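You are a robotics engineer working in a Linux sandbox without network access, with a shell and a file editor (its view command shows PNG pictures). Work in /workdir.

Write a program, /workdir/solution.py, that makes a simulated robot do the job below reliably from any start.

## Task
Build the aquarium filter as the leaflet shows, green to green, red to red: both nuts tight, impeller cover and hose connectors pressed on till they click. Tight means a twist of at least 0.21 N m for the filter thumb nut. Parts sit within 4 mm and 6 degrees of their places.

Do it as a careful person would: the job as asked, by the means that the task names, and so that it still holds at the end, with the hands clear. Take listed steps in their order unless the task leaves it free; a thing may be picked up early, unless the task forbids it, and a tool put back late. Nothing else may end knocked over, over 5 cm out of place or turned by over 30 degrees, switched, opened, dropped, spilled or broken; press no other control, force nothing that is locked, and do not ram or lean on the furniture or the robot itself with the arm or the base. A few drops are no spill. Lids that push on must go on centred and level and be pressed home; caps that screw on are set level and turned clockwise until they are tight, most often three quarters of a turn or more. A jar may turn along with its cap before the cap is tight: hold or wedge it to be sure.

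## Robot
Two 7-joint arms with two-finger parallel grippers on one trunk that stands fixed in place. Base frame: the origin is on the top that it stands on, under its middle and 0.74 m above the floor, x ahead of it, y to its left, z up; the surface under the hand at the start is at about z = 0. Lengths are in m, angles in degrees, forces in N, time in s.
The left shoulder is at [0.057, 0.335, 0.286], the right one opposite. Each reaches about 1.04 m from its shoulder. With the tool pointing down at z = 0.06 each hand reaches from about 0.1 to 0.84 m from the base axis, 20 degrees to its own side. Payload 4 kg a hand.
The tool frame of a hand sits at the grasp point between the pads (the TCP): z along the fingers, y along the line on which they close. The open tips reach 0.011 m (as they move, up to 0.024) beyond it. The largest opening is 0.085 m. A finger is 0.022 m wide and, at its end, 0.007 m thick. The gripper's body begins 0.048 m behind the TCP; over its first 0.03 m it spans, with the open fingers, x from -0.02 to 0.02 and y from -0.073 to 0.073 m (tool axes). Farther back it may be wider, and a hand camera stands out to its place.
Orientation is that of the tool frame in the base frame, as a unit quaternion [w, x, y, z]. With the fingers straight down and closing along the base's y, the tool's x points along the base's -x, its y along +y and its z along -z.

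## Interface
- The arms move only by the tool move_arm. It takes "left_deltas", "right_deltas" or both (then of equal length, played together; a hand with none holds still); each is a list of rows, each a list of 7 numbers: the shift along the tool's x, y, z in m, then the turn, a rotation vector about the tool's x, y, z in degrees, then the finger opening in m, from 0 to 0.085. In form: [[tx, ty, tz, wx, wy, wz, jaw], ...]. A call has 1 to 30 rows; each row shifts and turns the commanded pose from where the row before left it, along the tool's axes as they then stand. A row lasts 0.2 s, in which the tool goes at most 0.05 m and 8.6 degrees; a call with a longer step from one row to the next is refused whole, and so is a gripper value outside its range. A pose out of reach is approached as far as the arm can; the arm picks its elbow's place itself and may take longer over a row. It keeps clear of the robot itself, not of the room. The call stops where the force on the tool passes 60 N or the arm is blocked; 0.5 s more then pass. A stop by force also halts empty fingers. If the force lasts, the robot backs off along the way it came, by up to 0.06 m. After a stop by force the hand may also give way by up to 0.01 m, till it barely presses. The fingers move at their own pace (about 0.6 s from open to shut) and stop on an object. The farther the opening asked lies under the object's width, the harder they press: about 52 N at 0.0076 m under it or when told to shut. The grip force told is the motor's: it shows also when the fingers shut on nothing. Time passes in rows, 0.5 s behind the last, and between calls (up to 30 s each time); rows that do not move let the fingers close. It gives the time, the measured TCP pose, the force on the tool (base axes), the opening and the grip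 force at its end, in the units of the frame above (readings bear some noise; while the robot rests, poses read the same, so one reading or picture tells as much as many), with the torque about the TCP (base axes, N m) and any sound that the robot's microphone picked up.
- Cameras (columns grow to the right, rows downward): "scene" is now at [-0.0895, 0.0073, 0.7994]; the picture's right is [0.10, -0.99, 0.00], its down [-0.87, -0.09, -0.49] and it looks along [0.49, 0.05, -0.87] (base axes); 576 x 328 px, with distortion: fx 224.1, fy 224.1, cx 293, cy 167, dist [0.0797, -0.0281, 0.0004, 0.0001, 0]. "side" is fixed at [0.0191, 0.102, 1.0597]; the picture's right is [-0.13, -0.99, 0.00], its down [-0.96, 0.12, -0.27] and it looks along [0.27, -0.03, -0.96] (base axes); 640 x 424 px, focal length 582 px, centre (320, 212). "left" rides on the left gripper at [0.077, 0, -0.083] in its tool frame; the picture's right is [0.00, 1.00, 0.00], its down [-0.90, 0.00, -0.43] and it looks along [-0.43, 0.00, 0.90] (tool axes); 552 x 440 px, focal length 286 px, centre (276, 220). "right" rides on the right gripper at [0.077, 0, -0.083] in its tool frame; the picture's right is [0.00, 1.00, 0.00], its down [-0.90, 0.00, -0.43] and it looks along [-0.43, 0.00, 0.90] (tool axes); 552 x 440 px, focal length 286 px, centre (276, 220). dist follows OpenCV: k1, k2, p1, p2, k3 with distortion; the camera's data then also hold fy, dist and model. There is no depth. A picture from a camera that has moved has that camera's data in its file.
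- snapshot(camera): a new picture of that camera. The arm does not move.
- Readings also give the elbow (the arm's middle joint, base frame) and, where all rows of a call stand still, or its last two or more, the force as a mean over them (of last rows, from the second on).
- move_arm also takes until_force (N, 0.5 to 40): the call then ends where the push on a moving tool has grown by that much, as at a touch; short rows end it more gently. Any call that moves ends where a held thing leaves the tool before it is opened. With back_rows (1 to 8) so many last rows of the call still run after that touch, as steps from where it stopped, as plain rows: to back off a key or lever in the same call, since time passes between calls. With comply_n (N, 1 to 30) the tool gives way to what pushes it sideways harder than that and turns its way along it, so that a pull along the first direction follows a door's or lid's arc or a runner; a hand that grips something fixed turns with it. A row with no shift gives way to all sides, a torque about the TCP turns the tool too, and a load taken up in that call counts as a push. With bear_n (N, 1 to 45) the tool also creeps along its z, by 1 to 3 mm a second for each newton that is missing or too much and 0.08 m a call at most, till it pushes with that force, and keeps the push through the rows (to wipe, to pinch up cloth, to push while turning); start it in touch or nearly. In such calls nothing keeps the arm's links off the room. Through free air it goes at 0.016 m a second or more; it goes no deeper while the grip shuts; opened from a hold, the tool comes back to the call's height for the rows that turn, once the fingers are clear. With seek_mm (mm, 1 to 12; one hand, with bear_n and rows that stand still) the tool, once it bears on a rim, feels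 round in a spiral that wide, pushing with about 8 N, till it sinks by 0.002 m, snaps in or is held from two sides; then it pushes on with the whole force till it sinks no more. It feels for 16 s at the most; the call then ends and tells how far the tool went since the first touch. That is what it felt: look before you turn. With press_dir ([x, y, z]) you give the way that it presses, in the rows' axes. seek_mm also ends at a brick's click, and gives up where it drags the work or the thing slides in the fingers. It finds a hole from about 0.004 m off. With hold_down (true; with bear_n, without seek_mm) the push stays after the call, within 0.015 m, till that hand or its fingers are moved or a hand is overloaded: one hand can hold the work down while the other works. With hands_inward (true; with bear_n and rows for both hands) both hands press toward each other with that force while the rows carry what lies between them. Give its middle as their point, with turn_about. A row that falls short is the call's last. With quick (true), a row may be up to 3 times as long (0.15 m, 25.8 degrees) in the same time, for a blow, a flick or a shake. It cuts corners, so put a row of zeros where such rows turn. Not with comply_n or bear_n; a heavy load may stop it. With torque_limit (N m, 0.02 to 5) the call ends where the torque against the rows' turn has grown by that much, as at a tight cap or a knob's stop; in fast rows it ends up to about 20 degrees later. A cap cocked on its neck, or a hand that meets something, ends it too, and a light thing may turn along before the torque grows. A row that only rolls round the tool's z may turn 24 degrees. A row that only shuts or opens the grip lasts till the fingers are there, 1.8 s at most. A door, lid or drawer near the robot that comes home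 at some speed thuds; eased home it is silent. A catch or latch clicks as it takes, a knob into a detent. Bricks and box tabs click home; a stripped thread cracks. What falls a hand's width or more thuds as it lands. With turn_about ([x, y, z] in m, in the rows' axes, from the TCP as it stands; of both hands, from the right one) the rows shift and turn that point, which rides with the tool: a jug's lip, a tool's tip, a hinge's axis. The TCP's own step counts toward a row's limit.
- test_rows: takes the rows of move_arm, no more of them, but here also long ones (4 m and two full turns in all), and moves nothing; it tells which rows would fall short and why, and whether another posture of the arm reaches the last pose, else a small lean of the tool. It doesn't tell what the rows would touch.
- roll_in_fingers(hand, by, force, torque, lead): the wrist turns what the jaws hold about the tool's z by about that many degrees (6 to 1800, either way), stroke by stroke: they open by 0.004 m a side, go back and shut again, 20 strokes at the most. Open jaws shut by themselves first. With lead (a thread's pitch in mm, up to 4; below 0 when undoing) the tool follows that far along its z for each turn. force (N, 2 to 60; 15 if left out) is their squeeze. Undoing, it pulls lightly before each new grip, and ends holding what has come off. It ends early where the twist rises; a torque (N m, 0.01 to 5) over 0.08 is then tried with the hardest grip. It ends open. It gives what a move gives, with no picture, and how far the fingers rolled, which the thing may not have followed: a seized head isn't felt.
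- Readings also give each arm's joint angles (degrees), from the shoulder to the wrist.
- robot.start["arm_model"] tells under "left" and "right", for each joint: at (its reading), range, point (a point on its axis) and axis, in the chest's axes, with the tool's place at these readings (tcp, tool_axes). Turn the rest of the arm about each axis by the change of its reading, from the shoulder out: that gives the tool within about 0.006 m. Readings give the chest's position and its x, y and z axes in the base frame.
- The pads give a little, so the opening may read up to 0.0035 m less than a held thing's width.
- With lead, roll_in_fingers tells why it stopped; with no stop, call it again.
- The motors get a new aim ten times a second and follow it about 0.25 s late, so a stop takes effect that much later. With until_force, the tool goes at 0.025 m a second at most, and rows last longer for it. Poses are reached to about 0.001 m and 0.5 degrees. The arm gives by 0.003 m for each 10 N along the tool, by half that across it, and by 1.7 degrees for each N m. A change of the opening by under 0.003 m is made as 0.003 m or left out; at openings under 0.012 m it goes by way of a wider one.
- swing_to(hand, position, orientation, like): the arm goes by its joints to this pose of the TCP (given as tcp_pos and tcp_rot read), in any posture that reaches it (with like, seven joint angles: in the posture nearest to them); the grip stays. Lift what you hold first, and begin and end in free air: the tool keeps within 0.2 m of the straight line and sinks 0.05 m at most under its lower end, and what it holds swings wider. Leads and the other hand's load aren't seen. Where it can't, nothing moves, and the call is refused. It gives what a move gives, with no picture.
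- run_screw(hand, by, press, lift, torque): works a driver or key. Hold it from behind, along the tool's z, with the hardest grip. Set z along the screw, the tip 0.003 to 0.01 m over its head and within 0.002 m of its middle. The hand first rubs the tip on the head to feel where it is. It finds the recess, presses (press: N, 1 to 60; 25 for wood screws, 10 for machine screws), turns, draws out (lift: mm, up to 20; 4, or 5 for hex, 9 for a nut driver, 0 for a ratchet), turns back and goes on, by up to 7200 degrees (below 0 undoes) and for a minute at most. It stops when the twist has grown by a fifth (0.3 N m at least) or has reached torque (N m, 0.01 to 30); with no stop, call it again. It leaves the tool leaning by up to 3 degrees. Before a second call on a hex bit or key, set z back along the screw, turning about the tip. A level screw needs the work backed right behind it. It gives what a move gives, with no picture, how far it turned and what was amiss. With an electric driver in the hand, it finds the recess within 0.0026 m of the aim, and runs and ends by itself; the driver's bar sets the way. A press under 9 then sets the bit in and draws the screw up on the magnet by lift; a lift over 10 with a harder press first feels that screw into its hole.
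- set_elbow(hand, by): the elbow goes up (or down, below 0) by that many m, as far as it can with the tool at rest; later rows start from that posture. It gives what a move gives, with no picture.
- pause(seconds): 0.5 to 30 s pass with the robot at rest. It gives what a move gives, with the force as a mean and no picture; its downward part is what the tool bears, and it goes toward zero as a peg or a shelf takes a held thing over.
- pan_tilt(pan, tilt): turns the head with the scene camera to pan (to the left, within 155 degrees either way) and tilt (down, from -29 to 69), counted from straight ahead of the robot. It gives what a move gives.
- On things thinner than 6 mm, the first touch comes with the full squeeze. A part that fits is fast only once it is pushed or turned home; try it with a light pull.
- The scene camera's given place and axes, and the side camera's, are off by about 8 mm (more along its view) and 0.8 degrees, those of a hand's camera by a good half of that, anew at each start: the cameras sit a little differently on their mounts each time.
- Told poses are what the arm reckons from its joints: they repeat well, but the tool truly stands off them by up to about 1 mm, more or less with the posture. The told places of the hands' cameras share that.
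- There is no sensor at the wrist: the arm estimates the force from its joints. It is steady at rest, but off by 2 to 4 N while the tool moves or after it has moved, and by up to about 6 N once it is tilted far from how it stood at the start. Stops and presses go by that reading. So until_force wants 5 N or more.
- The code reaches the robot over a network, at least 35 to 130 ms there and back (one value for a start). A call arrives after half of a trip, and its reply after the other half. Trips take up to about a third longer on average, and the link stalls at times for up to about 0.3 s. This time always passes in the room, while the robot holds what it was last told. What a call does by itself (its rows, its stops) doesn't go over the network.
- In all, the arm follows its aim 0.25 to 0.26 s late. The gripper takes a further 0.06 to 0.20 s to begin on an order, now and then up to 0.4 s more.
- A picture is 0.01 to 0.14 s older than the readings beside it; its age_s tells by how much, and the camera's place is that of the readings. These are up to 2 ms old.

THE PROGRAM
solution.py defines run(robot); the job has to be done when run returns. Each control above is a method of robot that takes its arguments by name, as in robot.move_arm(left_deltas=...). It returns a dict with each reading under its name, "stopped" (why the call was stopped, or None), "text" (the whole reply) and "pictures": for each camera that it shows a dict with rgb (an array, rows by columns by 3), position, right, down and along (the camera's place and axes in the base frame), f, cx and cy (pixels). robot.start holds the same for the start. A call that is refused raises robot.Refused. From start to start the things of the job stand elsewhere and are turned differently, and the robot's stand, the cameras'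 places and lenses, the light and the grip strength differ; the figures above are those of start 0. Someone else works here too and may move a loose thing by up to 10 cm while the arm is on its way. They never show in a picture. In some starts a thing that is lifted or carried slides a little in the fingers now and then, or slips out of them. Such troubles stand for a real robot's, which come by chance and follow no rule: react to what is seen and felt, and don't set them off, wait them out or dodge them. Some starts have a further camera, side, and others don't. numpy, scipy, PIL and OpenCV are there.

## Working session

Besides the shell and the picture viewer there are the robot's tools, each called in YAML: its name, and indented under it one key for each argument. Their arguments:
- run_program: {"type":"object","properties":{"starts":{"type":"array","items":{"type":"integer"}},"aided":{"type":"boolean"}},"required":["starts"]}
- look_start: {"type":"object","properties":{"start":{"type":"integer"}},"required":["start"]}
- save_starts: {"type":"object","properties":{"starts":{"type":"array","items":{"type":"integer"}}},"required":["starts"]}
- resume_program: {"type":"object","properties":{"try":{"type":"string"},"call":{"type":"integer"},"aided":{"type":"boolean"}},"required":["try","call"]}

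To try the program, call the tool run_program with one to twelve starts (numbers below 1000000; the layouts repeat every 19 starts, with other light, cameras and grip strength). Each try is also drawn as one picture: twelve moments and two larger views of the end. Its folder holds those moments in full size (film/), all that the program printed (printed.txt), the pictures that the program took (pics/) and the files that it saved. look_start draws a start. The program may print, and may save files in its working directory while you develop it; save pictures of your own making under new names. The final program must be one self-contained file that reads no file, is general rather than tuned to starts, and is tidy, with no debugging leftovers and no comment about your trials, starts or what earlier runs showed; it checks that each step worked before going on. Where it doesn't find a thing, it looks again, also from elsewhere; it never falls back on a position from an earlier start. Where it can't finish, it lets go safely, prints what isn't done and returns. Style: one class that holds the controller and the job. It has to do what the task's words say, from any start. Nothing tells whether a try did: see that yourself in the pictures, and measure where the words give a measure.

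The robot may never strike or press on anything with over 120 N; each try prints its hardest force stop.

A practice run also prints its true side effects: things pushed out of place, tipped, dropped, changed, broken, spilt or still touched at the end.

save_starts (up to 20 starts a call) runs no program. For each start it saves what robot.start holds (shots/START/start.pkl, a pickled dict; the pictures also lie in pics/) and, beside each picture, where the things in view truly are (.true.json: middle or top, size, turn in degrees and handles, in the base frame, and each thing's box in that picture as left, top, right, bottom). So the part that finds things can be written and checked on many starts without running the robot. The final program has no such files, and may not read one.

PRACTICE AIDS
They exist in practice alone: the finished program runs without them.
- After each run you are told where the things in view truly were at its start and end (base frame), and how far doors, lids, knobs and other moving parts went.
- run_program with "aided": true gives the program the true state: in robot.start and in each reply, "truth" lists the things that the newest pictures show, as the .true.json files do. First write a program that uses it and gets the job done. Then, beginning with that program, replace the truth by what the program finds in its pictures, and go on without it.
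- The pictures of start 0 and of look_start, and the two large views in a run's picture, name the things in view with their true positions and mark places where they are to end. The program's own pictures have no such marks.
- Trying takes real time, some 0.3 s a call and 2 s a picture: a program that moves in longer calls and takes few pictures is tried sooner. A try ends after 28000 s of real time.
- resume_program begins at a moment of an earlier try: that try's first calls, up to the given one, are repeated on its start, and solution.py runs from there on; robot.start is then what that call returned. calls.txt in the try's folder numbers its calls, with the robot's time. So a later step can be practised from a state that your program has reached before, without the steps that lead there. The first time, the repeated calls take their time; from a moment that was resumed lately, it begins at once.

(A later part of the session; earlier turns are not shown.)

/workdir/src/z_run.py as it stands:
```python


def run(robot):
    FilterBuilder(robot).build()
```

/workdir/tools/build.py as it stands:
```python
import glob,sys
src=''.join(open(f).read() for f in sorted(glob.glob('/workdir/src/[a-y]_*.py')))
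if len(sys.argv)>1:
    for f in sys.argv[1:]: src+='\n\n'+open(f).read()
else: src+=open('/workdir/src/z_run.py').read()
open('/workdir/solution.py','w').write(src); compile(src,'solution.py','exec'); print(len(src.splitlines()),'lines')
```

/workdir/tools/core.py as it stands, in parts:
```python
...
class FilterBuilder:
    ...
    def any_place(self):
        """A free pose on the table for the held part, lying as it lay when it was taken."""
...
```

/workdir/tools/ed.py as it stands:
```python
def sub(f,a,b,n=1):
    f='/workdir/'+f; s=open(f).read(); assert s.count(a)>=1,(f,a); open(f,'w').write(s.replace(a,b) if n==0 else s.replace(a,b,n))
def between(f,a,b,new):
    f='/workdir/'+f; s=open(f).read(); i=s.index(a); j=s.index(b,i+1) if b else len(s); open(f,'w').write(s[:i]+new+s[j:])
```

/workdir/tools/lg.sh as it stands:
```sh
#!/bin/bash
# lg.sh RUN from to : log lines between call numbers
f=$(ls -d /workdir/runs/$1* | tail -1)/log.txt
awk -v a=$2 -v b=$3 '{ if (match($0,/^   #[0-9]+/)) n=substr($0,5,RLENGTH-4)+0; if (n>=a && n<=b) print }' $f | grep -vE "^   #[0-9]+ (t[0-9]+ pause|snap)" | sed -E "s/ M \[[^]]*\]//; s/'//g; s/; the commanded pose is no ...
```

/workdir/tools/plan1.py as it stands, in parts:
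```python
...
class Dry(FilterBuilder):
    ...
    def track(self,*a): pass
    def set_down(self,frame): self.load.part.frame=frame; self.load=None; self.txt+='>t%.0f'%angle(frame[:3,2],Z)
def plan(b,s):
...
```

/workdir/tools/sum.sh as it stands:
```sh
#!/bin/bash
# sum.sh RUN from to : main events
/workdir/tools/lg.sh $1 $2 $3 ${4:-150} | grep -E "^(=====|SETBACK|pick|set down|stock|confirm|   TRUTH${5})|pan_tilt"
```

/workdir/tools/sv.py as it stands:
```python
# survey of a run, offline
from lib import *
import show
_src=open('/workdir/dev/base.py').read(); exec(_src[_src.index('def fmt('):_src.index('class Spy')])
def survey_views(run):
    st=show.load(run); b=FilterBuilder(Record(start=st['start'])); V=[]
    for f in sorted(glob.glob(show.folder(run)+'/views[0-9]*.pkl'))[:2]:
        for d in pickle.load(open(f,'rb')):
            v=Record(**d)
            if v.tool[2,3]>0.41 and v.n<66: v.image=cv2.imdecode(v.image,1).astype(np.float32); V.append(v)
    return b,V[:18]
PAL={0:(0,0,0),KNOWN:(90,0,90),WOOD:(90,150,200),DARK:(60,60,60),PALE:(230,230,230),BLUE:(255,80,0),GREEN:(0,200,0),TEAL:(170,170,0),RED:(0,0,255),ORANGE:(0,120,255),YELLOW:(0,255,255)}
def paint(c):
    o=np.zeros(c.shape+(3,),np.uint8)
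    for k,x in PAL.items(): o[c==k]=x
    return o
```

```bash
cd /workdir/tools && export OMP_NUM_THREADS=1 && sed -n 15,50p det2.py && python3 - <<'E'
from ed import *
sub('tools/plan1.py',"def set_down(self,frame): self.load","def set_down(self,frame=None): frame=self.any_place() if frame is None else frame; self.load")
E
(FRESH=1 timeout 570 python3 plan1.py 19 20 21 22 23 24 25 26 27 >/tmp/a 2>&1 & FRESH=1 timeout 570 python3 plan1.py 28 29 30 31 32 33 34 35 36 37 >/tmp/b 2>&1; wait; cat /tmp/a /tmp/b | grep -oE "^[0-9]+ |\*\*\*[^|]*|total.*|Error.*" | tr '\n' ' ')
```

```text
    T=[]
    for v in V:
        for t in v.truth or []:
            if t['name'] in TRUE and not any(u['name']==t['name'] and np.linalg.norm(np.subtract(u['centre'],t['centre']))<0.01 for u in T): T.append(t)
    return T
if __name__=='__main__':
  for key in sys.argv[1:]:
    b,V=load_any(key); b.tour=lambda hand,goals:[v for v in V if v.hand==hand]; out=[]; _hunt=core.hunt
    def spy(sort,views,*a):
        f=_hunt(sort,views,*a); out.append((sort,f)); return f
    core.hunt=spy; t0=time.process_time(); b.survey(); core.hunt=_hunt; T=truths(V); txt=''
    for p,(s,f) in zip(b.parts,out):
        if not f: txt+=' %s:LOST'%p.name[:5]; continue
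        c=carry(f.frame,s.middle if p.name not in('case','stand') else [0,0,0.06 if p.name=='case' else 0.013]); e=min([np.linalg.norm(c-t['centre'])/MM for t in T if TRUE[t['name']]==p.name],default=-1)
        txt+=' %s %.2f/%.0f%s'%(p.name[:3],f.score,e,'!!!' if e>5 else '')
    print(key[4:],txt,'%.0fs'%(time.process_time()-t0),flush=True)
19  total 8s 20  total 8s 21  total 10s 22  total 8s 23  total 27s 24  total 9s 25  total 13s 26  total 7s 27  total 28s 28  total 9s 29  total 12s 30  total 24s 31  total 7s 32  total 68s 33  total 15s 34  total 9s 35  total 8s 36  total 9s 
```

```bash
cd /workdir && tail -3 /tmp/b | cut -c1-200; python3 tools/build.py dev/base.py dev/trace.py dev/drop2.py && python3 -c "import solution"
```

```text
34 cramp 1.2 1.2 1s|impel r0 2.8+7.8|cover r0 1.2+3.4|grid r0 1.7+2.2|grid r15 2.2+2.8|carbo l0 2.3+2.3|blue  r0 1.9+3.3|black l0 1.6+3.8|lid l0 1.2+1.5|nut r0 2.5+3.6|nut l0 1.7+2.6|red c l80 1.6>t10
35 cramp 1.2 1.2 1s|impel l0 2.1+6.7|cover l0 2.8+2.5|grid r0 1.8+3.2|grid r0 1.7+2.5|carbo l0 1.8+2.2|blue  r0 1.9+4.0|black l0 1.6+3.5|lid l30 3.8+1.6|nut l0 2.7+2.3|nut r0 2.0+2.2|red c r60 2.8>t0 
36 cramp 1.2 1.2 1s|impel r0 1.6+6.8|cover l0 4.7+2.4|grid r0 1.7+2.3|grid r15 2.6+2.5|carbo l0 1.8+2.5|blue  l0 1.2+4.1|black l0 1.2+4.6|lid l15 2.4+1.4|nut l20 1.2>t0 r0 3.7+2.1|nut l0 1.7+3.2|red c
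2202 lines
```

run_program:
  starts: [140,142,143,145]
  aided: true

```text
start 140: the program ran to its end; ended at 1966 s after 699 calls; force stops 0; side effects: none; picture: runs/029_start140/film.png
truly, at the start (base frame, m): filter case middle [0.282, -0.038, 0.06], turned -89.0 degrees; filter impeller middle [0.286, 0.234, 0.022], turned -158.0 degrees; filter grid middle [0.156, 0.25, 0.05], turned -62.0 degrees; filter grid middle [0.177, 0.211, 0.05], turned -62.0 degrees; black filter foam middle [0.411, 0.242, 0.045], turned 74.0 degrees; blue filter foam middle [0.404, 0.138, 0.045], turned -95.0 degrees; carbon cartridge middle [0.473, 0.048, 0.045], turned 103.0 degrees; filter lid middle [0.432, -0.126, 0.028], turned 72.0 degrees; impeller cover middle [0.094, -0.07, 0.017], turned 65.0 degrees; filter thumb nut middle [0.179, -0.131, 0.009], turned -26.0 degrees; filter thumb nut middle [0.409, -0.323, 0.009], turned -124.0 degrees; green hose connector middle [0.23, -0.268, 0.011], turned -34.0 degrees; red hose connector middle [0.159, -0.298, 0.011], turned -64.0 degrees; aquarium filter leaflet middle [0.631, -0.032, 0.133], turned -91.0 degrees
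truly, at the end (base frame, m): filter case middle [0.282, -0.038, 0.06], turned -89.0 degrees; filter impeller middle [0.283, -0.109, 0.054], turned -103.0 degrees; filter grid middle [0.156, 0.25, 0.05], turned -62.0 degrees; filter grid middle [0.177, 0.211, 0.05], turned -62.0 degrees; black filter foam middle [0.411, 0.242, 0.045], turned 74.0 degrees; blue filter foam middle [0.404, 0.138, 0.045], turned -95.0 degrees; carbon cartridge middle [0.473, 0.048, 0.045], turned 103.0 degrees; filter lid middle [0.432, -0.126, 0.028], turned 72.0 degrees; impeller cover middle [0.281, -0.095, 0.083], turned 54.0 degrees; filter thumb nut middle [0.179, -0.131, 0.009], turned -26.0 degrees; filter thumb nut middle [0.409, -0.323, 0.009], turned -124.0 degrees; green hose connector middle [0.23, -0.268, 0.011], turned -34.0 degrees; red hose connector middle [0.159, -0.298, 0.011], turned -64.0 degrees; fountain tower middle [0.42, 0.57, 0.077], turned -90.0 degrees; small fountain tier middle [0.405, 0.46, 0.017], turned -90.0 degrees; large fountain tier middle [0.29, 0.55, 0.017], turned -90.0 degrees
Stopped: the cover is not to be found. Not fitted: cover, grid, grid, carbon cartridge, blue foam, black foam, lid, nut, nut, red connector, green connector.
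6 setbacks; gave up ['cover']

start 142: the program ran to its end; ended at 1857 s after 707 calls; force stops 0; side effects: none; picture: runs/029_start142/film.png
truly, at the start (base frame, m): filter case middle [0.299, -0.12, 0.06], turned -80.0 degrees; filter impeller middle [0.254, 0.103, 0.022], turned 56.0 degrees; filter grid middle [0.209, 0.263, 0.05], turned -70.0 degrees; filter grid middle [0.225, 0.221, 0.05], turned -70.0 degrees; black filter foam middle [0.535, 0.236, 0.045], turned -95.0 degrees; blue filter foam middle [0.37, 0.19, 0.045], turned 131.0 degrees; carbon cartridge middle [0.446, 0.037, 0.045], turned -48.0 degrees; filter lid middle [0.446, -0.154, 0.028], turned -89.0 degrees; impeller cover middle [0.113, 0.016, 0.017], turned 139.0 degrees; filter thumb nut middle [0.161, -0.129, 0.009], turned 171.0 degrees; filter thumb nut middle [0.344, -0.297, 0.009], turned 164.0 degrees; green hose connector middle [0.268, -0.325, 0.011], turned -79.0 degrees; red hose connector middle [0.27, -0.425, 0.011], turned 97.0 degrees; aquarium filter leaflet middle [0.627, -0.113, 0.133], turned -85.0 degrees
truly, at the end (base frame, m): filter case middle [0.299, -0.12, 0.06], turned -80.0 degrees; filter impeller middle [0.312, -0.19, 0.054], turned 101.0 degrees; filter grid middle [0.219, -0.348, 0.002], turned -149.0 degrees; filter grid middle [0.226, 0.217, 0.05], turned -70.0 degrees; black filter foam middle [0.535, 0.236, 0.045], turned -95.0 degrees; blue filter foam middle [0.37, 0.19, 0.045], turned 131.0 degrees; carbon cartridge middle [0.446, 0.037, 0.045], turned -48.0 degrees; filter lid middle [0.446, -0.154, 0.028], turned -89.0 degrees; impeller cover middle [0.312, -0.19, 0.077], turned 126.0 degrees; filter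 thumb nut middle [0.161, -0.129, 0.009], turned 171.0 degrees; filter thumb nut middle [0.345, -0.298, 0.009], turned 164.0 degrees; green hose connector middle [0.125, -0.352, 0.011], turned -11.0 degrees; red hose connector middle [0.27, -0.425, 0.011], turned 97.0 degrees; fountain motor base middle [0.32, 0.72, 0.051], turned -90.0 degrees
Stopped: the fingers missed the grid. Not fitted: grid, grid, carbon cartridge, blue foam, black foam, lid, nut, nut, red connector, green connector.
7 setbacks; gave up ['grid']

start 143: the program ran to its end; ended at 1686 s after 660 calls; force stops 0; side effects: none; picture: runs/029_start143/film.png
truly, at the start (base frame, m): filter case middle [0.229, -0.088, 0.06], turned -91.0 degrees; filter impeller middle [0.454, 0.067, 0.022], turned 98.0 degrees; filter grid middle [0.179, 0.182, 0.05], turned -109.0 degrees; filter grid middle [0.164, 0.139, 0.05], turned -109.0 degrees; black filter foam middle [0.408, 0.207, 0.045], turned -96.0 degrees; blue filter foam middle [0.304, 0.166, 0.045], turned -98.0 degrees; carbon cartridge middle [0.331, 0.314, 0.045], turned 95.0 degrees; filter lid middle [0.391, -0.147, 0.028], turned -101.0 degrees; impeller cover middle [0.369, 0.045, 0.017], turned 28.0 degrees; filter thumb nut middle [0.154, -0.251, 0.009], turned -132.0 degrees; filter thumb nut middle [0.076, -0.194, 0.009], turned 113.0 degrees; green hose connector middle [0.313, -0.35, 0.011], turned 148.0 degrees; red hose connector middle [0.264, -0.294, 0.011], turned -2.0 degrees; aquarium filter leaflet middle [0.587, -0.072, 0.133], turned -91.0 degrees; fountain crown middle [0.335, 0.368, 0.01], turned -90.0 degrees; drip stand middle [0.163, 0.135, 0.013], turned -109.0 degrees
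truly, at the end (base frame, m): filter case middle [0.23, -0.088, 0.06], turned -92.0 degrees; filter impeller middle [0.228, -0.159, 0.054], turned 149.0 degrees; filter grid middle [0.228, -0.119, 0.047], turned 88.0 degrees; filter grid middle [0.228, -0.058, 0.072], turned -135.0 degrees; black filter foam middle [0.408, 0.207, 0.045], turned -96.0 degrees; blue filter foam middle [0.304, 0.166, 0.045], turned -98.0 degrees; carbon cartridge middle [0.331, 0.314, 0.045], turned 95.0 degrees; filter lid middle [0.392, -0.147, 0.028], turned -100.0 degrees; impeller cover middle [0.228, -0.158, 0.077], turned -114.0 degrees; filter thumb nut middle [0.154, -0.251, 0.009], turned -132.0 degrees; filter thumb nut middle [0.076, -0.194, 0.009], turned 113.0 degrees; green hose connector middle [0.313, -0.35, 0.011], turned 148.0 degrees; red hose connector middle [0.264, -0.294, 0.011], turned -2.0 degrees; drip stand middle [0.163, 0.135, 0.013], turned -109.0 degrees; aquarium filter leaflet middle [0.576, -0.08, 0.133], turned -88.0 degrees; fountain motor base middle [0.27, 0.72, 0.051], turned -90.0 degrees
Stopped: the grid is not home. Not fitted: grid, grid, carbon cartridge, blue foam, black foam, lid, nut, nut, red connector, green connector.
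7 setbacks; gave up ['grid']

start 145: the program ran to its end; ended at 2354 s after 891 calls; force stops 0; side effects: af impeller on the floor; picture: runs/029_start145/film.png
truly, at the start (base frame, m): filter case middle [0.209, 0.022, 0.06], turned 22.0 degrees; filter impeller middle [0.497, 0.188, 0.022], turned 75.0 degrees; filter grid middle [0.298, 0.338, 0.05], turned -115.0 degrees; filter grid middle [0.279, 0.298, 0.05], turned -115.0 degrees; black filter foam middle [0.473, 0.322, 0.045], turned 118.0 degrees; blue filter foam middle [0.444, 0.012, 0.045], turned 1.0 degrees; carbon cartridge middle [0.377, 0.155, 0.045], turned 94.0 degrees; filter lid middle [0.453, -0.236, 0.028], turned -97.0 degrees; impeller cover middle [0.245, -0.169, 0.017], turned 76.0 degrees; filter thumb nut middle [0.324, -0.258, 0.009], turned -107.0 degrees; filter thumb nut middle [0.332, -0.367, 0.009], turned 17.0 degrees; green hose connector middle [0.244, -0.3, 0.011], turned 51.0 degrees; red hose connector middle [0.147, -0.127, 0.011], turned -153.0 degrees; drip stand middle [0.277, 0.294, 0.013], turned -115.0 degrees; aquarium filter leaflet middle [0.635, 0.043, 0.133], turned -92.0 degrees; fountain crown middle [0.385, 0.468, 0.01], turned -90.0 degrees
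truly, at the end (base frame, m): filter case middle [0.209, 0.022, 0.06], turned 22.0 degrees; filter impeller middle [0.298, -0.454, -0.728], turned -32.0 degrees; filter grid middle [0.297, 0.337, 0.05], turned -115.0 degrees; filter grid middle [0.211, 0.024, 0.09], turned 20.0 degrees; black filter foam middle [0.473, 0.322, 0.045], turned 118.0 degrees; blue filter foam middle [0.444, 0.012, 0.045], turned 1.0 degrees; carbon cartridge middle [0.377, 0.155, 0.045], turned 94.0 degrees; filter lid middle [0.453, -0.236, 0.028], turned -97.0 degrees; impeller cover middle [0.274, 0.048, 0.077], turned 84.0 degrees; filter thumb nut middle [0.324, -0.258, 0.009], turned -107.0 degrees; filter thumb nut middle [0.332, -0.367, 0.009], turned 17.0 degrees; green hose connector middle [0.244, -0.3, 0.011], turned 51.0 degrees; red hose connector middle [0.147, -0.127, 0.011], turned -153.0 degrees; drip stand middle [0.277, 0.294, 0.013], turned -115.0 degrees; aquarium filter leaflet middle [0.635, 0.043, 0.133], turned -92.0 degrees
Stopped: stopped in row 2 (left hand): the force on the tool changed by as much as was asked; the commanded pose now lies on the row's line, as far along as the tool got. Not fitted: grid, grid, carbon cartridge, blue foam, black foam, lid, nut, nut, red connector, green connector.
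12 setbacks; gave up ['impeller', 'grid']
```

```bash
cd /workdir; for s in 140 142; do echo "## $s"; tools/sum.sh 029_start$s 58 2000 170 "|DROP|GIVEUP|LEFT" | grep -v "^stock [0-9]*s$"; done
```

```text
## 140
stock 40s case [281.4 -38.1 0.0 yaw -88.6 tilt 0.0] ERR -0.5 -0.1 -0.0 tilt 0/0; lid [431.8 -127.0 0.0 yaw 71.8 tilt 0.0] ERR -0.2 -1.0 -0.3 tilt 0/0; carbon cartridge [4
===== make_room #58
===== impeller #58
pick impeller right lean 0 fits cost 2.2 cpu 44
DROP impeller #77 -> [284.0, -109.0, 160.0] seat
SETBACK #79 the held thing left the tool
   TRUTH #81 filter impeller now [0.283, -0.109, 0.054] -103.0 0 was [0.286, 0.234, 0.022]
stock 13s impeller [283.3 -109.1 32.3 yaw -102.7 tilt 0.4] ERR 0.2 -0.1 -0.2 tilt 0/0;
stock 12s impeller [283.2 -109.2 32.3 yaw -103.0 tilt 0.5] ERR 0.1 -0.1 -0.2 tilt 0/0;
pick impeller left lean 0 fits cost 8.0 cpu 71
confirm impeller  off [ 0.1 -0.5  0.1] leeway 0.007 tilt 0.5 ERR -0.4 0.3 0.2 tilt 1/0
===== cover #124
pick cover left lean 0 fits cost 2.2 cpu 74
DROP cover #143 -> [282.0, -104.0, 146.0] seat
SETBACK #145 the held thing left the tool
   TRUTH #147 impeller cover now [0.281, -0.095, 0.083] 54.0 22 was [0.094, -0.07, 0.017]
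stock 10s cover [621.2 -249.5 22.0 yaw 89.4 tilt 89.3] ERR 340.5 -138.0 -60.8 tilt 89/22 BAD;
stock 7s cover LOST;
stock 7s cover LOST;
stock 11s cover [419.5 565.0 0.0 yaw -0.0 tilt 0.0] ERR 138.6 660.0 -66.5 tilt 0/22 BAD;
stock 8s cover LOST;
SETBACK #266 the cover is not to be found
stock 6s cover [418.9 570.2 0.0 yaw 0.0 tilt 0.0] ERR 138.0 665.2 -66.5 tilt 0/22 BAD;
stock 8s cover LOST;
stock 6s cover [410.3 571.9 30.0 yaw 171.9 tilt 136.6] ERR 140.5 665.2 -65.0 tilt 137/22 BAD;
stock 8s cover LOST;
stock 12s cover [419.5 566.2 0.0 yaw -90.0 tilt 0.0] ERR 138.5 661.2 -66.5 tilt 0/22 BAD;
stock 7s cover LOST;
SETBACK #408 the cover is not to be found
stock 9s cover [419.7 565.4 -0.0 yaw -90.0 tilt 0.0] ERR 138.7 660.4 -66.5 tilt 0/22 BAD;
stock 6s cover LOST;
stock 5s cover [418.5 577.3 30.0 yaw 87.3 tilt 139.5] ERR 136.9 661.6 -65.6 tilt 139/22 BAD;
stock 7s cover LOST;
stock 9s cover [417.7 567.2 0.0 yaw -90.0 tilt 0.0] ERR 136.7 662.2 -66.5 tilt 0/22 BAD;
stock 6s cover LOST;
SETBACK #584 the cover is not to be found
stock 7s cover [448.1 946.7 21.1 yaw 4.0 tilt 83.2] ERR 183.3 1044.2 -60.0 tilt 83/22 BAD;
stock 8s cover LOST;
stock 5s cover [453.4 944.7 21.1 yaw -2.0 tilt 80.7] ERR 188.7 1039.7 -59.3 tilt 81/22 BAD;
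stock 9s cover LOST;
stock 9s cover [417.4 566.3 0.0 yaw -0.0 tilt 0.0] ERR 136.4 661.3 -66.5 tilt 0/22 BAD;
stock 6s cover LOST;
SETBACK #698 the cover is not to be found
GIVEUP cover
LEFT {name: impeller cover, centre: [0.281, -0.095, 0.083], size: [0.044, 0.044, 0.033], yaw: 54.0, tilt: 22, foot_top_z: [0.056, 0.111]}
## 142
stock 39s case [300.7 -120.7 0.0 yaw -79.5 tilt 0.0] ERR 1.7 -0.7 -0.0 tilt 0/0; lid [447.6 -154.6 0.0 yaw -88.8 tilt 0.0] ERR 1.6 -0.6 -0.3 tilt 0/0; carbon cartridge [4
===== make_room #58
===== impeller #58
pick impeller left lean 0 fits cost 2.9 cpu 43
   TRUTH #74 green hose connector now [0.134, -0.347, 0.012] 16.0 91 was [0.268, -0.325, 0.011]
   TRUTH #75 green hose connector now [0.123, -0.353, 0.011] -20.0 101 was [0.134, -0.347, 0.012]
DROP impeller #75 -> [314.0, -252.0, 201.0] filter
SETBACK #77 the held thing left the tool
   TRUTH #79 filter impeller now [0.24, -0.322, 0.012] 162.0 76 was [0.254, 0.103, 0.022]
stock 18s impeller [251.1 -304.5 7.3 yaw -89.0 tilt 75.9] ERR 1.1 -0.8 0.5 tilt 76/76; green connector LOST;
stock 7s green connector [573.5 -178.2 28.9 yaw -34.2 tilt 38.1] ERR 435.7 175.7 36.8 tilt 38/101 BAD;
stock 7s green connector [572.0 -170.2 23.6 yaw -89.4 tilt 31.9] ERR 435.7 176.0 33.0 tilt 32/101 BAD;
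stock 10s impeller [250.3 -303.5 7.3 yaw -84.1 tilt 75.9] ERR 0.3 0.2 0.5 tilt 76/76;
pick impeller left lean 105 w28 cost 3.9 cpu 90
set down [389.6 -391.9 7.3 yaw 120.0 tilt 76.0] 
   TRUTH #159 filter impeller now [0.401, -0.41, 0.012] -142.0 76 was [0.24, -0.322, 0.012]
pick impeller right lean 55 w28 cost 3.0 cpu 92
set down [460.0 -380.0 0.0 yaw 30.0 tilt 0.0] 
   TRUTH #199 filter impeller now [0.47, -0.373, 0.022] -38.0 0 was [0.401, -0.41, 0.012]
pick impeller right lean 0 fits cost 1.5 cpu 93
   TRUTH #228 filter impeller now [0.312, -0.19, 0.054] 101.0 0 was [0.47, -0.373, 0.022]
confirm impeller  off [0.1 0.  0.3] leeway 0.007 tilt 0.1 ERR 0.8 0.2 0.4 tilt 0/0
===== cover #232
pick cover left lean 0 fits cost 6.6 cpu 98
   TRUTH #250 filter grid now [0.226, 0.217, 0.05] -70.0 4 was [0.225, 0.221, 0.05]
DROP cover #251 -> [266.0, 252.0, 160.0] stand
SETBACK #253 the held thing left the tool
   TRUTH #255 impeller cover now [0.27, 0.285, 0.017] -137.0 137 was [0.113, 0.016, 0.017]
stock 10s cover [267.2 294.9 30.8 yaw 29.3 tilt 137.9] ERR 1.4 -0.3 1.5 tilt 138/137;
stock 8s cover [266.6 294.8 30.8 yaw 30.1 tilt 137.9] ERR 1.0 -0.4 1.5 tilt 138/137;
pick cover left lean 30 rough cost 1.6 cpu 127
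   TRUTH #294 impeller cover now [0.267, 0.297, 0.023] -153.0 131 was [0.27, 0.285, 0.017]
set down [509.7 365.8 30.0 yaw 119.1 tilt 137.6] anywhere
   TRUTH #300 impeller cover now [0.509, 0.366, 0.018] -60.0 137 was [0.267, 0.297, 0.023]
stock 8s cover [499.2 365.9 30.0 yaw 96.4 tilt 137.5] ERR 1.4 -0.3 -0.2 tilt 137/136;
stock 7s cover [499.0 366.5 30.0 yaw 91.8 tilt 137.0] ERR 1.2 -0.7 -0.1 tilt 137/136;
pick cover left lean 120 w44 cost 1.0 cpu 144
set down [594.3 331.8 22.0 yaw -120.0 tilt 90.0] 
   TRUTH #356 impeller cover now [0.58, 0.34, 0.022] 60.0 90 was [0.509, 0.366, 0.018]
pick cover left lean 45 w44 cost 1.7 cpu 146
set down [460.0 310.0 0.0 yaw 19.4 tilt 0.0] 
   TRUTH #396 impeller cover now [0.459, 0.31, 0.017] 165.0 0 was [0.58, 0.34, 0.022]
pick cover left lean 0 fits cost 1.0 cpu 148
   TRUTH #429 impeller cover now [0.312, -0.19, 0.077] 126.0 0 was [0.459, 0.31, 0.017]
===== grid #431
pick grid right lean 15 fits cost 3.1 cpu 151
DROP grid #450 -> [260.0, -159.0, 200.0] filter
SETBACK #452 the held thing left the tool
   TRUTH #454 filter grid now [0.049, -0.118, 0.002] -86.0 90 was [0.226, 0.217, 0.05]
stock 6s grid [52.8 -162.0 2.0 yaw -30.9 tilt 90.2] ERR 0.8 0.9 -0.2 tilt 90/90;
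stock 5s grid [52.7 -162.0 2.0 yaw 75.2 tilt 89.2] ERR 0.7 0.9 0.6 tilt 89/90;
pick grid left lean 90 w80 cost 2.0 cpu 165
SETBACK #493 the grid is out of the fingers
stock 5s grid [52.1 -163.0 2.0 yaw -119.1 tilt 90.1] ERR 0.0 -0.1 -0.1 tilt 90/90;
stock 4s grid [52.0 -163.0 2.0 yaw 78.8 tilt 89.4] ERR -0.1 -0.1 0.4 tilt 89/90;
pick grid left lean 90 w80 cost 1.6 cpu 177
set down [265.0 -320.0 2.0 yaw 173.5 tilt 90.0] 
   TRUTH #541 filter grid now [0.22, -0.32, 0.002] 128.0 90 was [0.049, -0.118, 0.002]
pick grid right lean 30 fits cost 12.3 cpu 178
   TRUTH #555 filter grid now [0.22, -0.311, 0.002] -133.0 90 was [0.22, -0.32, 0.002]
SETBACK #555 the fingers missed the grid
stock 18s grid [176.1 -312.3 2.0 yaw 29.7 tilt 89.8] ERR 1.1 -0.1 0.2 tilt 90/90;
stock 7s grid [175.6 -313.0 2.0 yaw -9.7 tilt 89.5] ERR 0.6 -0.7 0.4 tilt 89/90;
pick grid left lean 90 w80 cost 2.1 cpu 213
set down [197.5 -389.0 2.0 yaw 170.4 tilt 90.0] 
   TRUTH #648 filter grid now [0.22, -0.35, 0.002] 139.0 90 was [0.22, -0.311, 0.002]
pick grid right lean 30 fits cost 10.1 cpu 214
SETBACK #663 the grid is stuck
stock 6s grid [199.2 -386.8 2.0 yaw 30.5 tilt 89.4] ERR 1.8 0.1 0.5 tilt 89/90;
stock 5s grid [198.8 -386.9 2.0 yaw 24.5 tilt 89.2] ERR 1.5 -0.0 0.6 tilt 89/90;
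pick grid right lean 30 fits cost 14.9 cpu 226
SETBACK #703 the fingers missed the grid
GIVEUP grid
```

```bash
cd /workdir && for s in 143 145; do echo "## $s"; tools/sum.sh 029_start$s 58 2000 150 "|DROP|GIVEUP" | grep -v "^stock [0-9]*s$" | grep -v "impeller LOST;$"; done
```

```text
## 143
stock 39s case [229.4 -88.1 0.0 yaw -91.3 tilt 0.0] ERR 0.4 -0.1 -0.0 tilt 0/0; lid [391.3 -146.8 0.0 yaw -100.5 tilt 0.0] ERR 0.3 0.2 -0.3 tilt 0/0; 
===== make_room #58
===== impeller #58
pick impeller left lean 0 fits cost 2.5 cpu 44
DROP impeller #75 -> [264.0, -128.0, 149.0] filter
SETBACK #77 the held thing left the tool
   TRUTH #79 filter impeller now [0.251, -0.065, 0.018] 53.0 76 was [0.454, 0.067, 0.022]
stock 12s impeller [266.6 -81.2 15.7 yaw 39.5 tilt 81.2] ERR 0.2 -1.6 1.0 tilt 81/76;
stock 12s impeller [266.3 -80.2 15.7 yaw 38.1 tilt 78.7] ERR -0.3 -1.0 2.0 tilt 79/76;
pick impeller left lean 15 rough cost 4.5 cpu 90
set down [474.5 324.2 8.1 yaw -142.8 tilt 77.5] anywhere
   TRUTH #121 filter impeller now [0.491, 0.309, 0.012] -99.0 76 was [0.251, -0.065, 0.018]
stock 10s impeller [470.9 312.4 7.3 yaw -64.1 tilt 75.2] ERR 0.3 -0.5 0.8 tilt 75/76;
stock 9s impeller [470.6 312.4 7.3 yaw -69.0 tilt 76.1] ERR 0.1 -0.5 0.5 tilt 76/76;
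pick impeller left lean 55 w28 cost 11.8 cpu 112
set down [520.0 250.0 0.0 yaw -60.0 tilt 0.0] 
   TRUTH #169 filter impeller now [0.52, 0.249, 0.022] -121.0 0 was [0.491, 0.309, 0.012]
pick impeller left lean 0 fits cost 1.4 cpu 113
   TRUTH #173 aquarium filter leaflet now [0.576, -0.08, 0.133] -88.0 0 was [0.587, -0.072, 0.133]
   TRUTH #199 filter impeller now [0.228, -0.159, 0.054] 149.0 0 was [0.52, 0.249, 0.022]
confirm impeller  off [ 0.   0.5 -0.3] leeway 0.007 tilt 0.5 ERR -0.0 -0.1 -0.2 tilt 1/0
===== cover #203
pick cover left lean 0 fits cost 1.1 cpu 117
DROP cover #221 -> [268.0, -195.0, 185.0] filter
SETBACK #223 the held thing left the tool
   TRUTH #225 impeller cover now [0.285, -0.232, 0.017] -165.0 138 was [0.369, 0.045, 0.017]
stock 11s cover [284.4 -243.5 30.0 yaw -92.1 tilt 138.3] ERR -0.2 -0.5 0.6 tilt 138/138;
stock 10s cover [284.5 -243.3 30.0 yaw -92.0 tilt 139.1] ERR -0.1 -0.5 0.5 tilt 139/138;
pick cover left lean 0 rough cost 1.8 cpu 152
set down [399.9 59.2 30.1 yaw -90.7 tilt 138.9] anywhere
   TRUTH #274 impeller cover now [0.399, 0.072, 0.017] -165.0 138 was [0.285, -0.232, 0.017]
stock 9s cover [399.1 60.1 30.1 yaw -91.6 tilt 137.9] ERR 0.3 -0.8 0.9 tilt 138/138;
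stock 8s cover [399.2 60.3 30.0 yaw -91.6 tilt 138.6] ERR 0.5 -0.8 0.6 tilt 139/138;
pick cover left lean 120 w44 cost 1.4 cpu 178
set down [460.0 -363.5 22.0 yaw 0.0 tilt 90.0] 
   TRUTH #333 impeller cover now [0.46, -0.381, 0.022] 0.0 90 was [0.399, 0.072, 0.017]
pick cover right lean 45 w44 cost 1.7 cpu 180
set down [430.0 -440.0 0.0 yaw -90.1 tilt 0.0] 
   TRUTH #363 impeller cover now [0.43, -0.439, 0.017] 156.0 0 was [0.46, -0.381, 0.022]
pick cover right lean 0 fits cost 1.1 cpu 181
   TRUTH #396 impeller cover now [0.228, -0.158, 0.077] -114.0 0 was [0.43, -0.439, 0.017]
===== grid #398
pick grid right lean 0 fits cost 1.2 cpu 185
DROP grid #417 -> [231.0, -88.0, 185.0] seat
SETBACK #419 the held thing left the tool
   TRUTH #421 filter grid now [0.228, -0.087, 0.091] -95.0 53 was [0.164, 0.139, 0.05]
stock 6s grid [229.6 -89.7 6.0 yaw -91.9 tilt 2.4] ERR 3.3 -3.5 -40.0 tilt 2/53 BAD;
stock 6s grid [231.4 -87.8 6.0 yaw -95.3 tilt 2.8] ERR 5.5 -0.7 -40.0 tilt 3/53 BAD;
pick grid left lean 0 fits cost 4.4 cpu 198
SETBACK #453 the hand fell short
pick grid left lean 0 fits cost 3.7 cpu 199
SETBACK #476 the hand fell short
   TRUTH #481 filter grid now [0.23, -0.064, 0.072] -92.0 90 was [0.228, -0.087, 0.091]
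stock 8s grid [177.5 182.5 5.0 yaw -108.4 tilt 0.7] ERR -1.1 0.8 0.0 tilt 1/2;
stock 5s grid [-196.5 216.2 2.0 yaw 22.8 tilt 89.4] ERR -330.5 33.9 -47.5 tilt 89/2 BAD;
pick grid left lean 30 fits cost 7.6 cpu 215
SETBACK #565 the fingers missed the grid
stock 4s grid LOST;
stock 5s grid [182.0 181.9 5.0 yaw -108.8 tilt 1.7] ERR 3.4 1.2 0.0 tilt 2/2 BAD;
stock 7s grid [179.6 180.9 5.0 yaw -110.1 tilt 1.9] ERR 1.0 0.3 0.0 tilt 2/2;
pick grid right lean 0 fits cost 10.7 cpu 233
   TRUTH #655 filter grid now [0.228, -0.118, 0.048] 88.0 24 was [0.23, -0.064, 0.072]
   TRUTH #655 filter grid now [0.228, -0.058, 0.073] -62.0 89 was [0.228, -0.118, 0.048]
confirm grid  off [-1.2 -0.6 70.7] leeway 0.007 tilt 0.9 ERR 0.8 -30.2 49.7 tilt 1/90 BAD
SETBACK #659 the grid is not home
GIVEUP grid
## 145
stock 39s case [209.4 22.8 0.0 yaw 21.7 tilt 0.0] ERR 0.4 0.7 -0.0 tilt 0/0; lid [453.1 -236.0 0.0 yaw -97.3 tilt 0.0] ERR 0.1 0.0 -0.3 tilt 0/0; carb
===== make_room #58
===== impeller #58
pick impeller left lean 0 fits cost 2.8 cpu 43
SETBACK #76 stopped in row 17 (left hand): the held thing left the tool
   TRUTH #78 filter impeller now [0.468, 0.128, 0.012] 155.0 76 was [0.497, 0.188, 0.022]
stock 10s impeller [467.9 107.7 7.3 yaw 151.5 tilt 74.6] ERR -0.6 0.4 1.0 tilt 75/76;
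stock 10s impeller [467.7 107.4 7.3 yaw 153.9 tilt 75.8] ERR -0.8 0.2 0.6 tilt 76/76;
pick impeller left lean 0 rough cost 2.8 cpu 78
set down [357.9 -69.2 8.0 yaw -83.9 tilt 77.3] anywhere
   TRUTH #121 filter impeller now [0.341, -0.082, 0.012] -83.0 76 was [0.468, 0.128, 0.012]
stock 12s impeller [358.6 -70.6 8.0 yaw -83.1 tilt 76.4] ERR -0.2 0.3 1.0 tilt 76/76;
stock 12s impeller [358.3 -71.1 8.0 yaw -83.6 tilt 76.0] ERR -0.5 -0.1 1.2 tilt 76/76;
pick impeller left lean 15 rough cost 1.2 cpu 112
set down [339.4 -119.0 7.9 yaw -22.0 tilt 77.2] anywhere
   TRUTH #164 filter impeller now [0.34, -0.143, 0.012] -24.0 76 was [0.341, -0.082, 0.012]
stock 10s impeller [339.4 -121.7 7.9 yaw -23.7 tilt 76.5] ERR -0.2 0.4 0.9 tilt 76/76;
stock 9s impeller [339.3 -122.2 7.9 yaw -24.6 tilt 75.8] ERR -0.3 -0.1 1.2 tilt 76/76;
pick impeller left lean 0 rough cost 1.2 cpu 140
set down [279.5 -59.1 7.4 yaw -23.8 tilt 76.3] anywhere
   TRUTH #207 filter impeller now [0.283, -0.079, 0.012] -39.0 76 was [0.34, -0.143, 0.012]
stock 11s impeller [276.4 -59.6 7.3 yaw -44.9 tilt 75.5] ERR 0.0 -0.3 0.7 tilt 76/76;
stock 12s impeller [276.2 -59.5 7.3 yaw -39.5 tilt 75.5] ERR -0.2 -0.2 0.7 tilt 75/76;
pick impeller left lean 55 w28 cost 4.9 cpu 165
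set down [310.0 -470.0 0.0 yaw -60.0 tilt 0.0] 
   TRUTH #255 filter impeller now [0.281, -0.418, -0.705] 118.0 134 was [0.283, -0.079, 0.012]
   TRUTH #256 filter impeller now [0.298, -0.454, -0.728] -32.0 76 was [0.281, -0.418, -0.705]
pick impeller right lean 0 fits cost 3.5 cpu 167
SETBACK #263 the impeller is not where it was
SETBACK #342 the impeller is not to be found
SETBACK #469 the impeller is not to be found
SETBACK #552 the impeller is not to be found
GIVEUP impeller
===== cover #552
pick cover left lean 0 fits cost 1.2 cpu 253
   TRUTH #572 impeller cover now [0.256, -0.07, 0.017] 72.0 0 was [0.245, -0.169, 0.017]
SETBACK #574 the cover is not where it was
stock 7s cover [255.9 -69.9 0.0 yaw -40.0 tilt 0.0] ERR -0.1 0.1 -0.5 tilt 0/0;
stock 8s cover [255.3 -69.8 0.0 yaw -40.0 tilt 0.0] ERR -0.7 0.2 -0.5 tilt 0/0;
pick cover left lean 0 fits cost 1.2 cpu 270
DROP cover #627 -> [251.0, 89.0, 154.0] filter
SETBACK #629 the held thing left the tool
   TRUTH #631 impeller cover now [0.207, 0.229, 0.017] 146.0 0 was [0.256, -0.07, 0.017]
stock 7s cover [207.3 229.0 0.0 yaw -0.0 tilt 0.0] ERR 0.3 0.0 -0.5 tilt 0/0;
stock 8s cover [206.4 229.6 0.0 yaw 90.0 tilt 0.0] ERR -0.6 0.6 -0.5 tilt 0/0;
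pick cover right lean 0 fits cost 1.8 cpu 287
   TRUTH #691 impeller cover now [0.274, 0.048, 0.077] 84.0 0 was [0.207, 0.229, 0.017]
===== grid #693
pick grid right lean 15 fits cost 2.2 cpu 290
DROP grid #712 -> [212.0, 22.0, 178.0] seat
SETBACK #714 the held thing left the tool
   TRUTH #716 filter grid now [0.212, 0.023, 0.09] 20.0 54 was [0.279, 0.298, 0.05]
stock 6s grid LOST;
stock 6s grid [210.3 22.9 6.0 yaw 20.3 tilt 1.5] ERR -1.6 1.0 -39.1 tilt 2/54 BAD;
stock 5s grid [212.5 19.2 6.0 yaw 25.4 tilt 1.4] ERR -0.2 -3.0 -39.1 tilt 1/54 BAD;
pick grid right lean 0 fits cost 3.5 cpu 308
SETBACK #760 the grid is not where it was
stock 6s grid [213.8 26.0 6.0 yaw -164.4 tilt 1.5] ERR 0.7 1.4 -39.1 tilt 2/49 BAD;
stock 6s grid [211.1 26.1 6.0 yaw -160.2 tilt 2.1] ERR -1.6 2.5 -39.1 tilt 2/49 BAD;
pick grid left lean 0 fits cost 4.9 cpu 321
SETBACK #794 stopped in row 2 (left hand): the force on the tool changed by as much as was asked; the commanded pose now lies on the rows line, as far
stock 9s grid [213.7 21.6 6.0 yaw -158.4 tilt 3.5] ERR -1.9 -1.5 -39.1 tilt 4/50 BAD;
stock 5s grid [215.1 22.7 6.0 yaw -161.0 tilt 3.8] ERR -0.4 0.3 -39.1 tilt 4/50 BAD;
pick grid left lean 0 fits cost 5.7 cpu 338
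SETBACK #870 stopped in row 2 (left hand): the force on the tool changed by as much as was asked; the commanded pose now lies on the rows line, as far
pick grid left lean 30 fits cost 7.4 cpu 339
SETBACK #890 stopped in row 2 (left hand): the force on the tool changed by as much as was asked; the commanded pose now lies on the rows line, as far
GIVEUP grid
```

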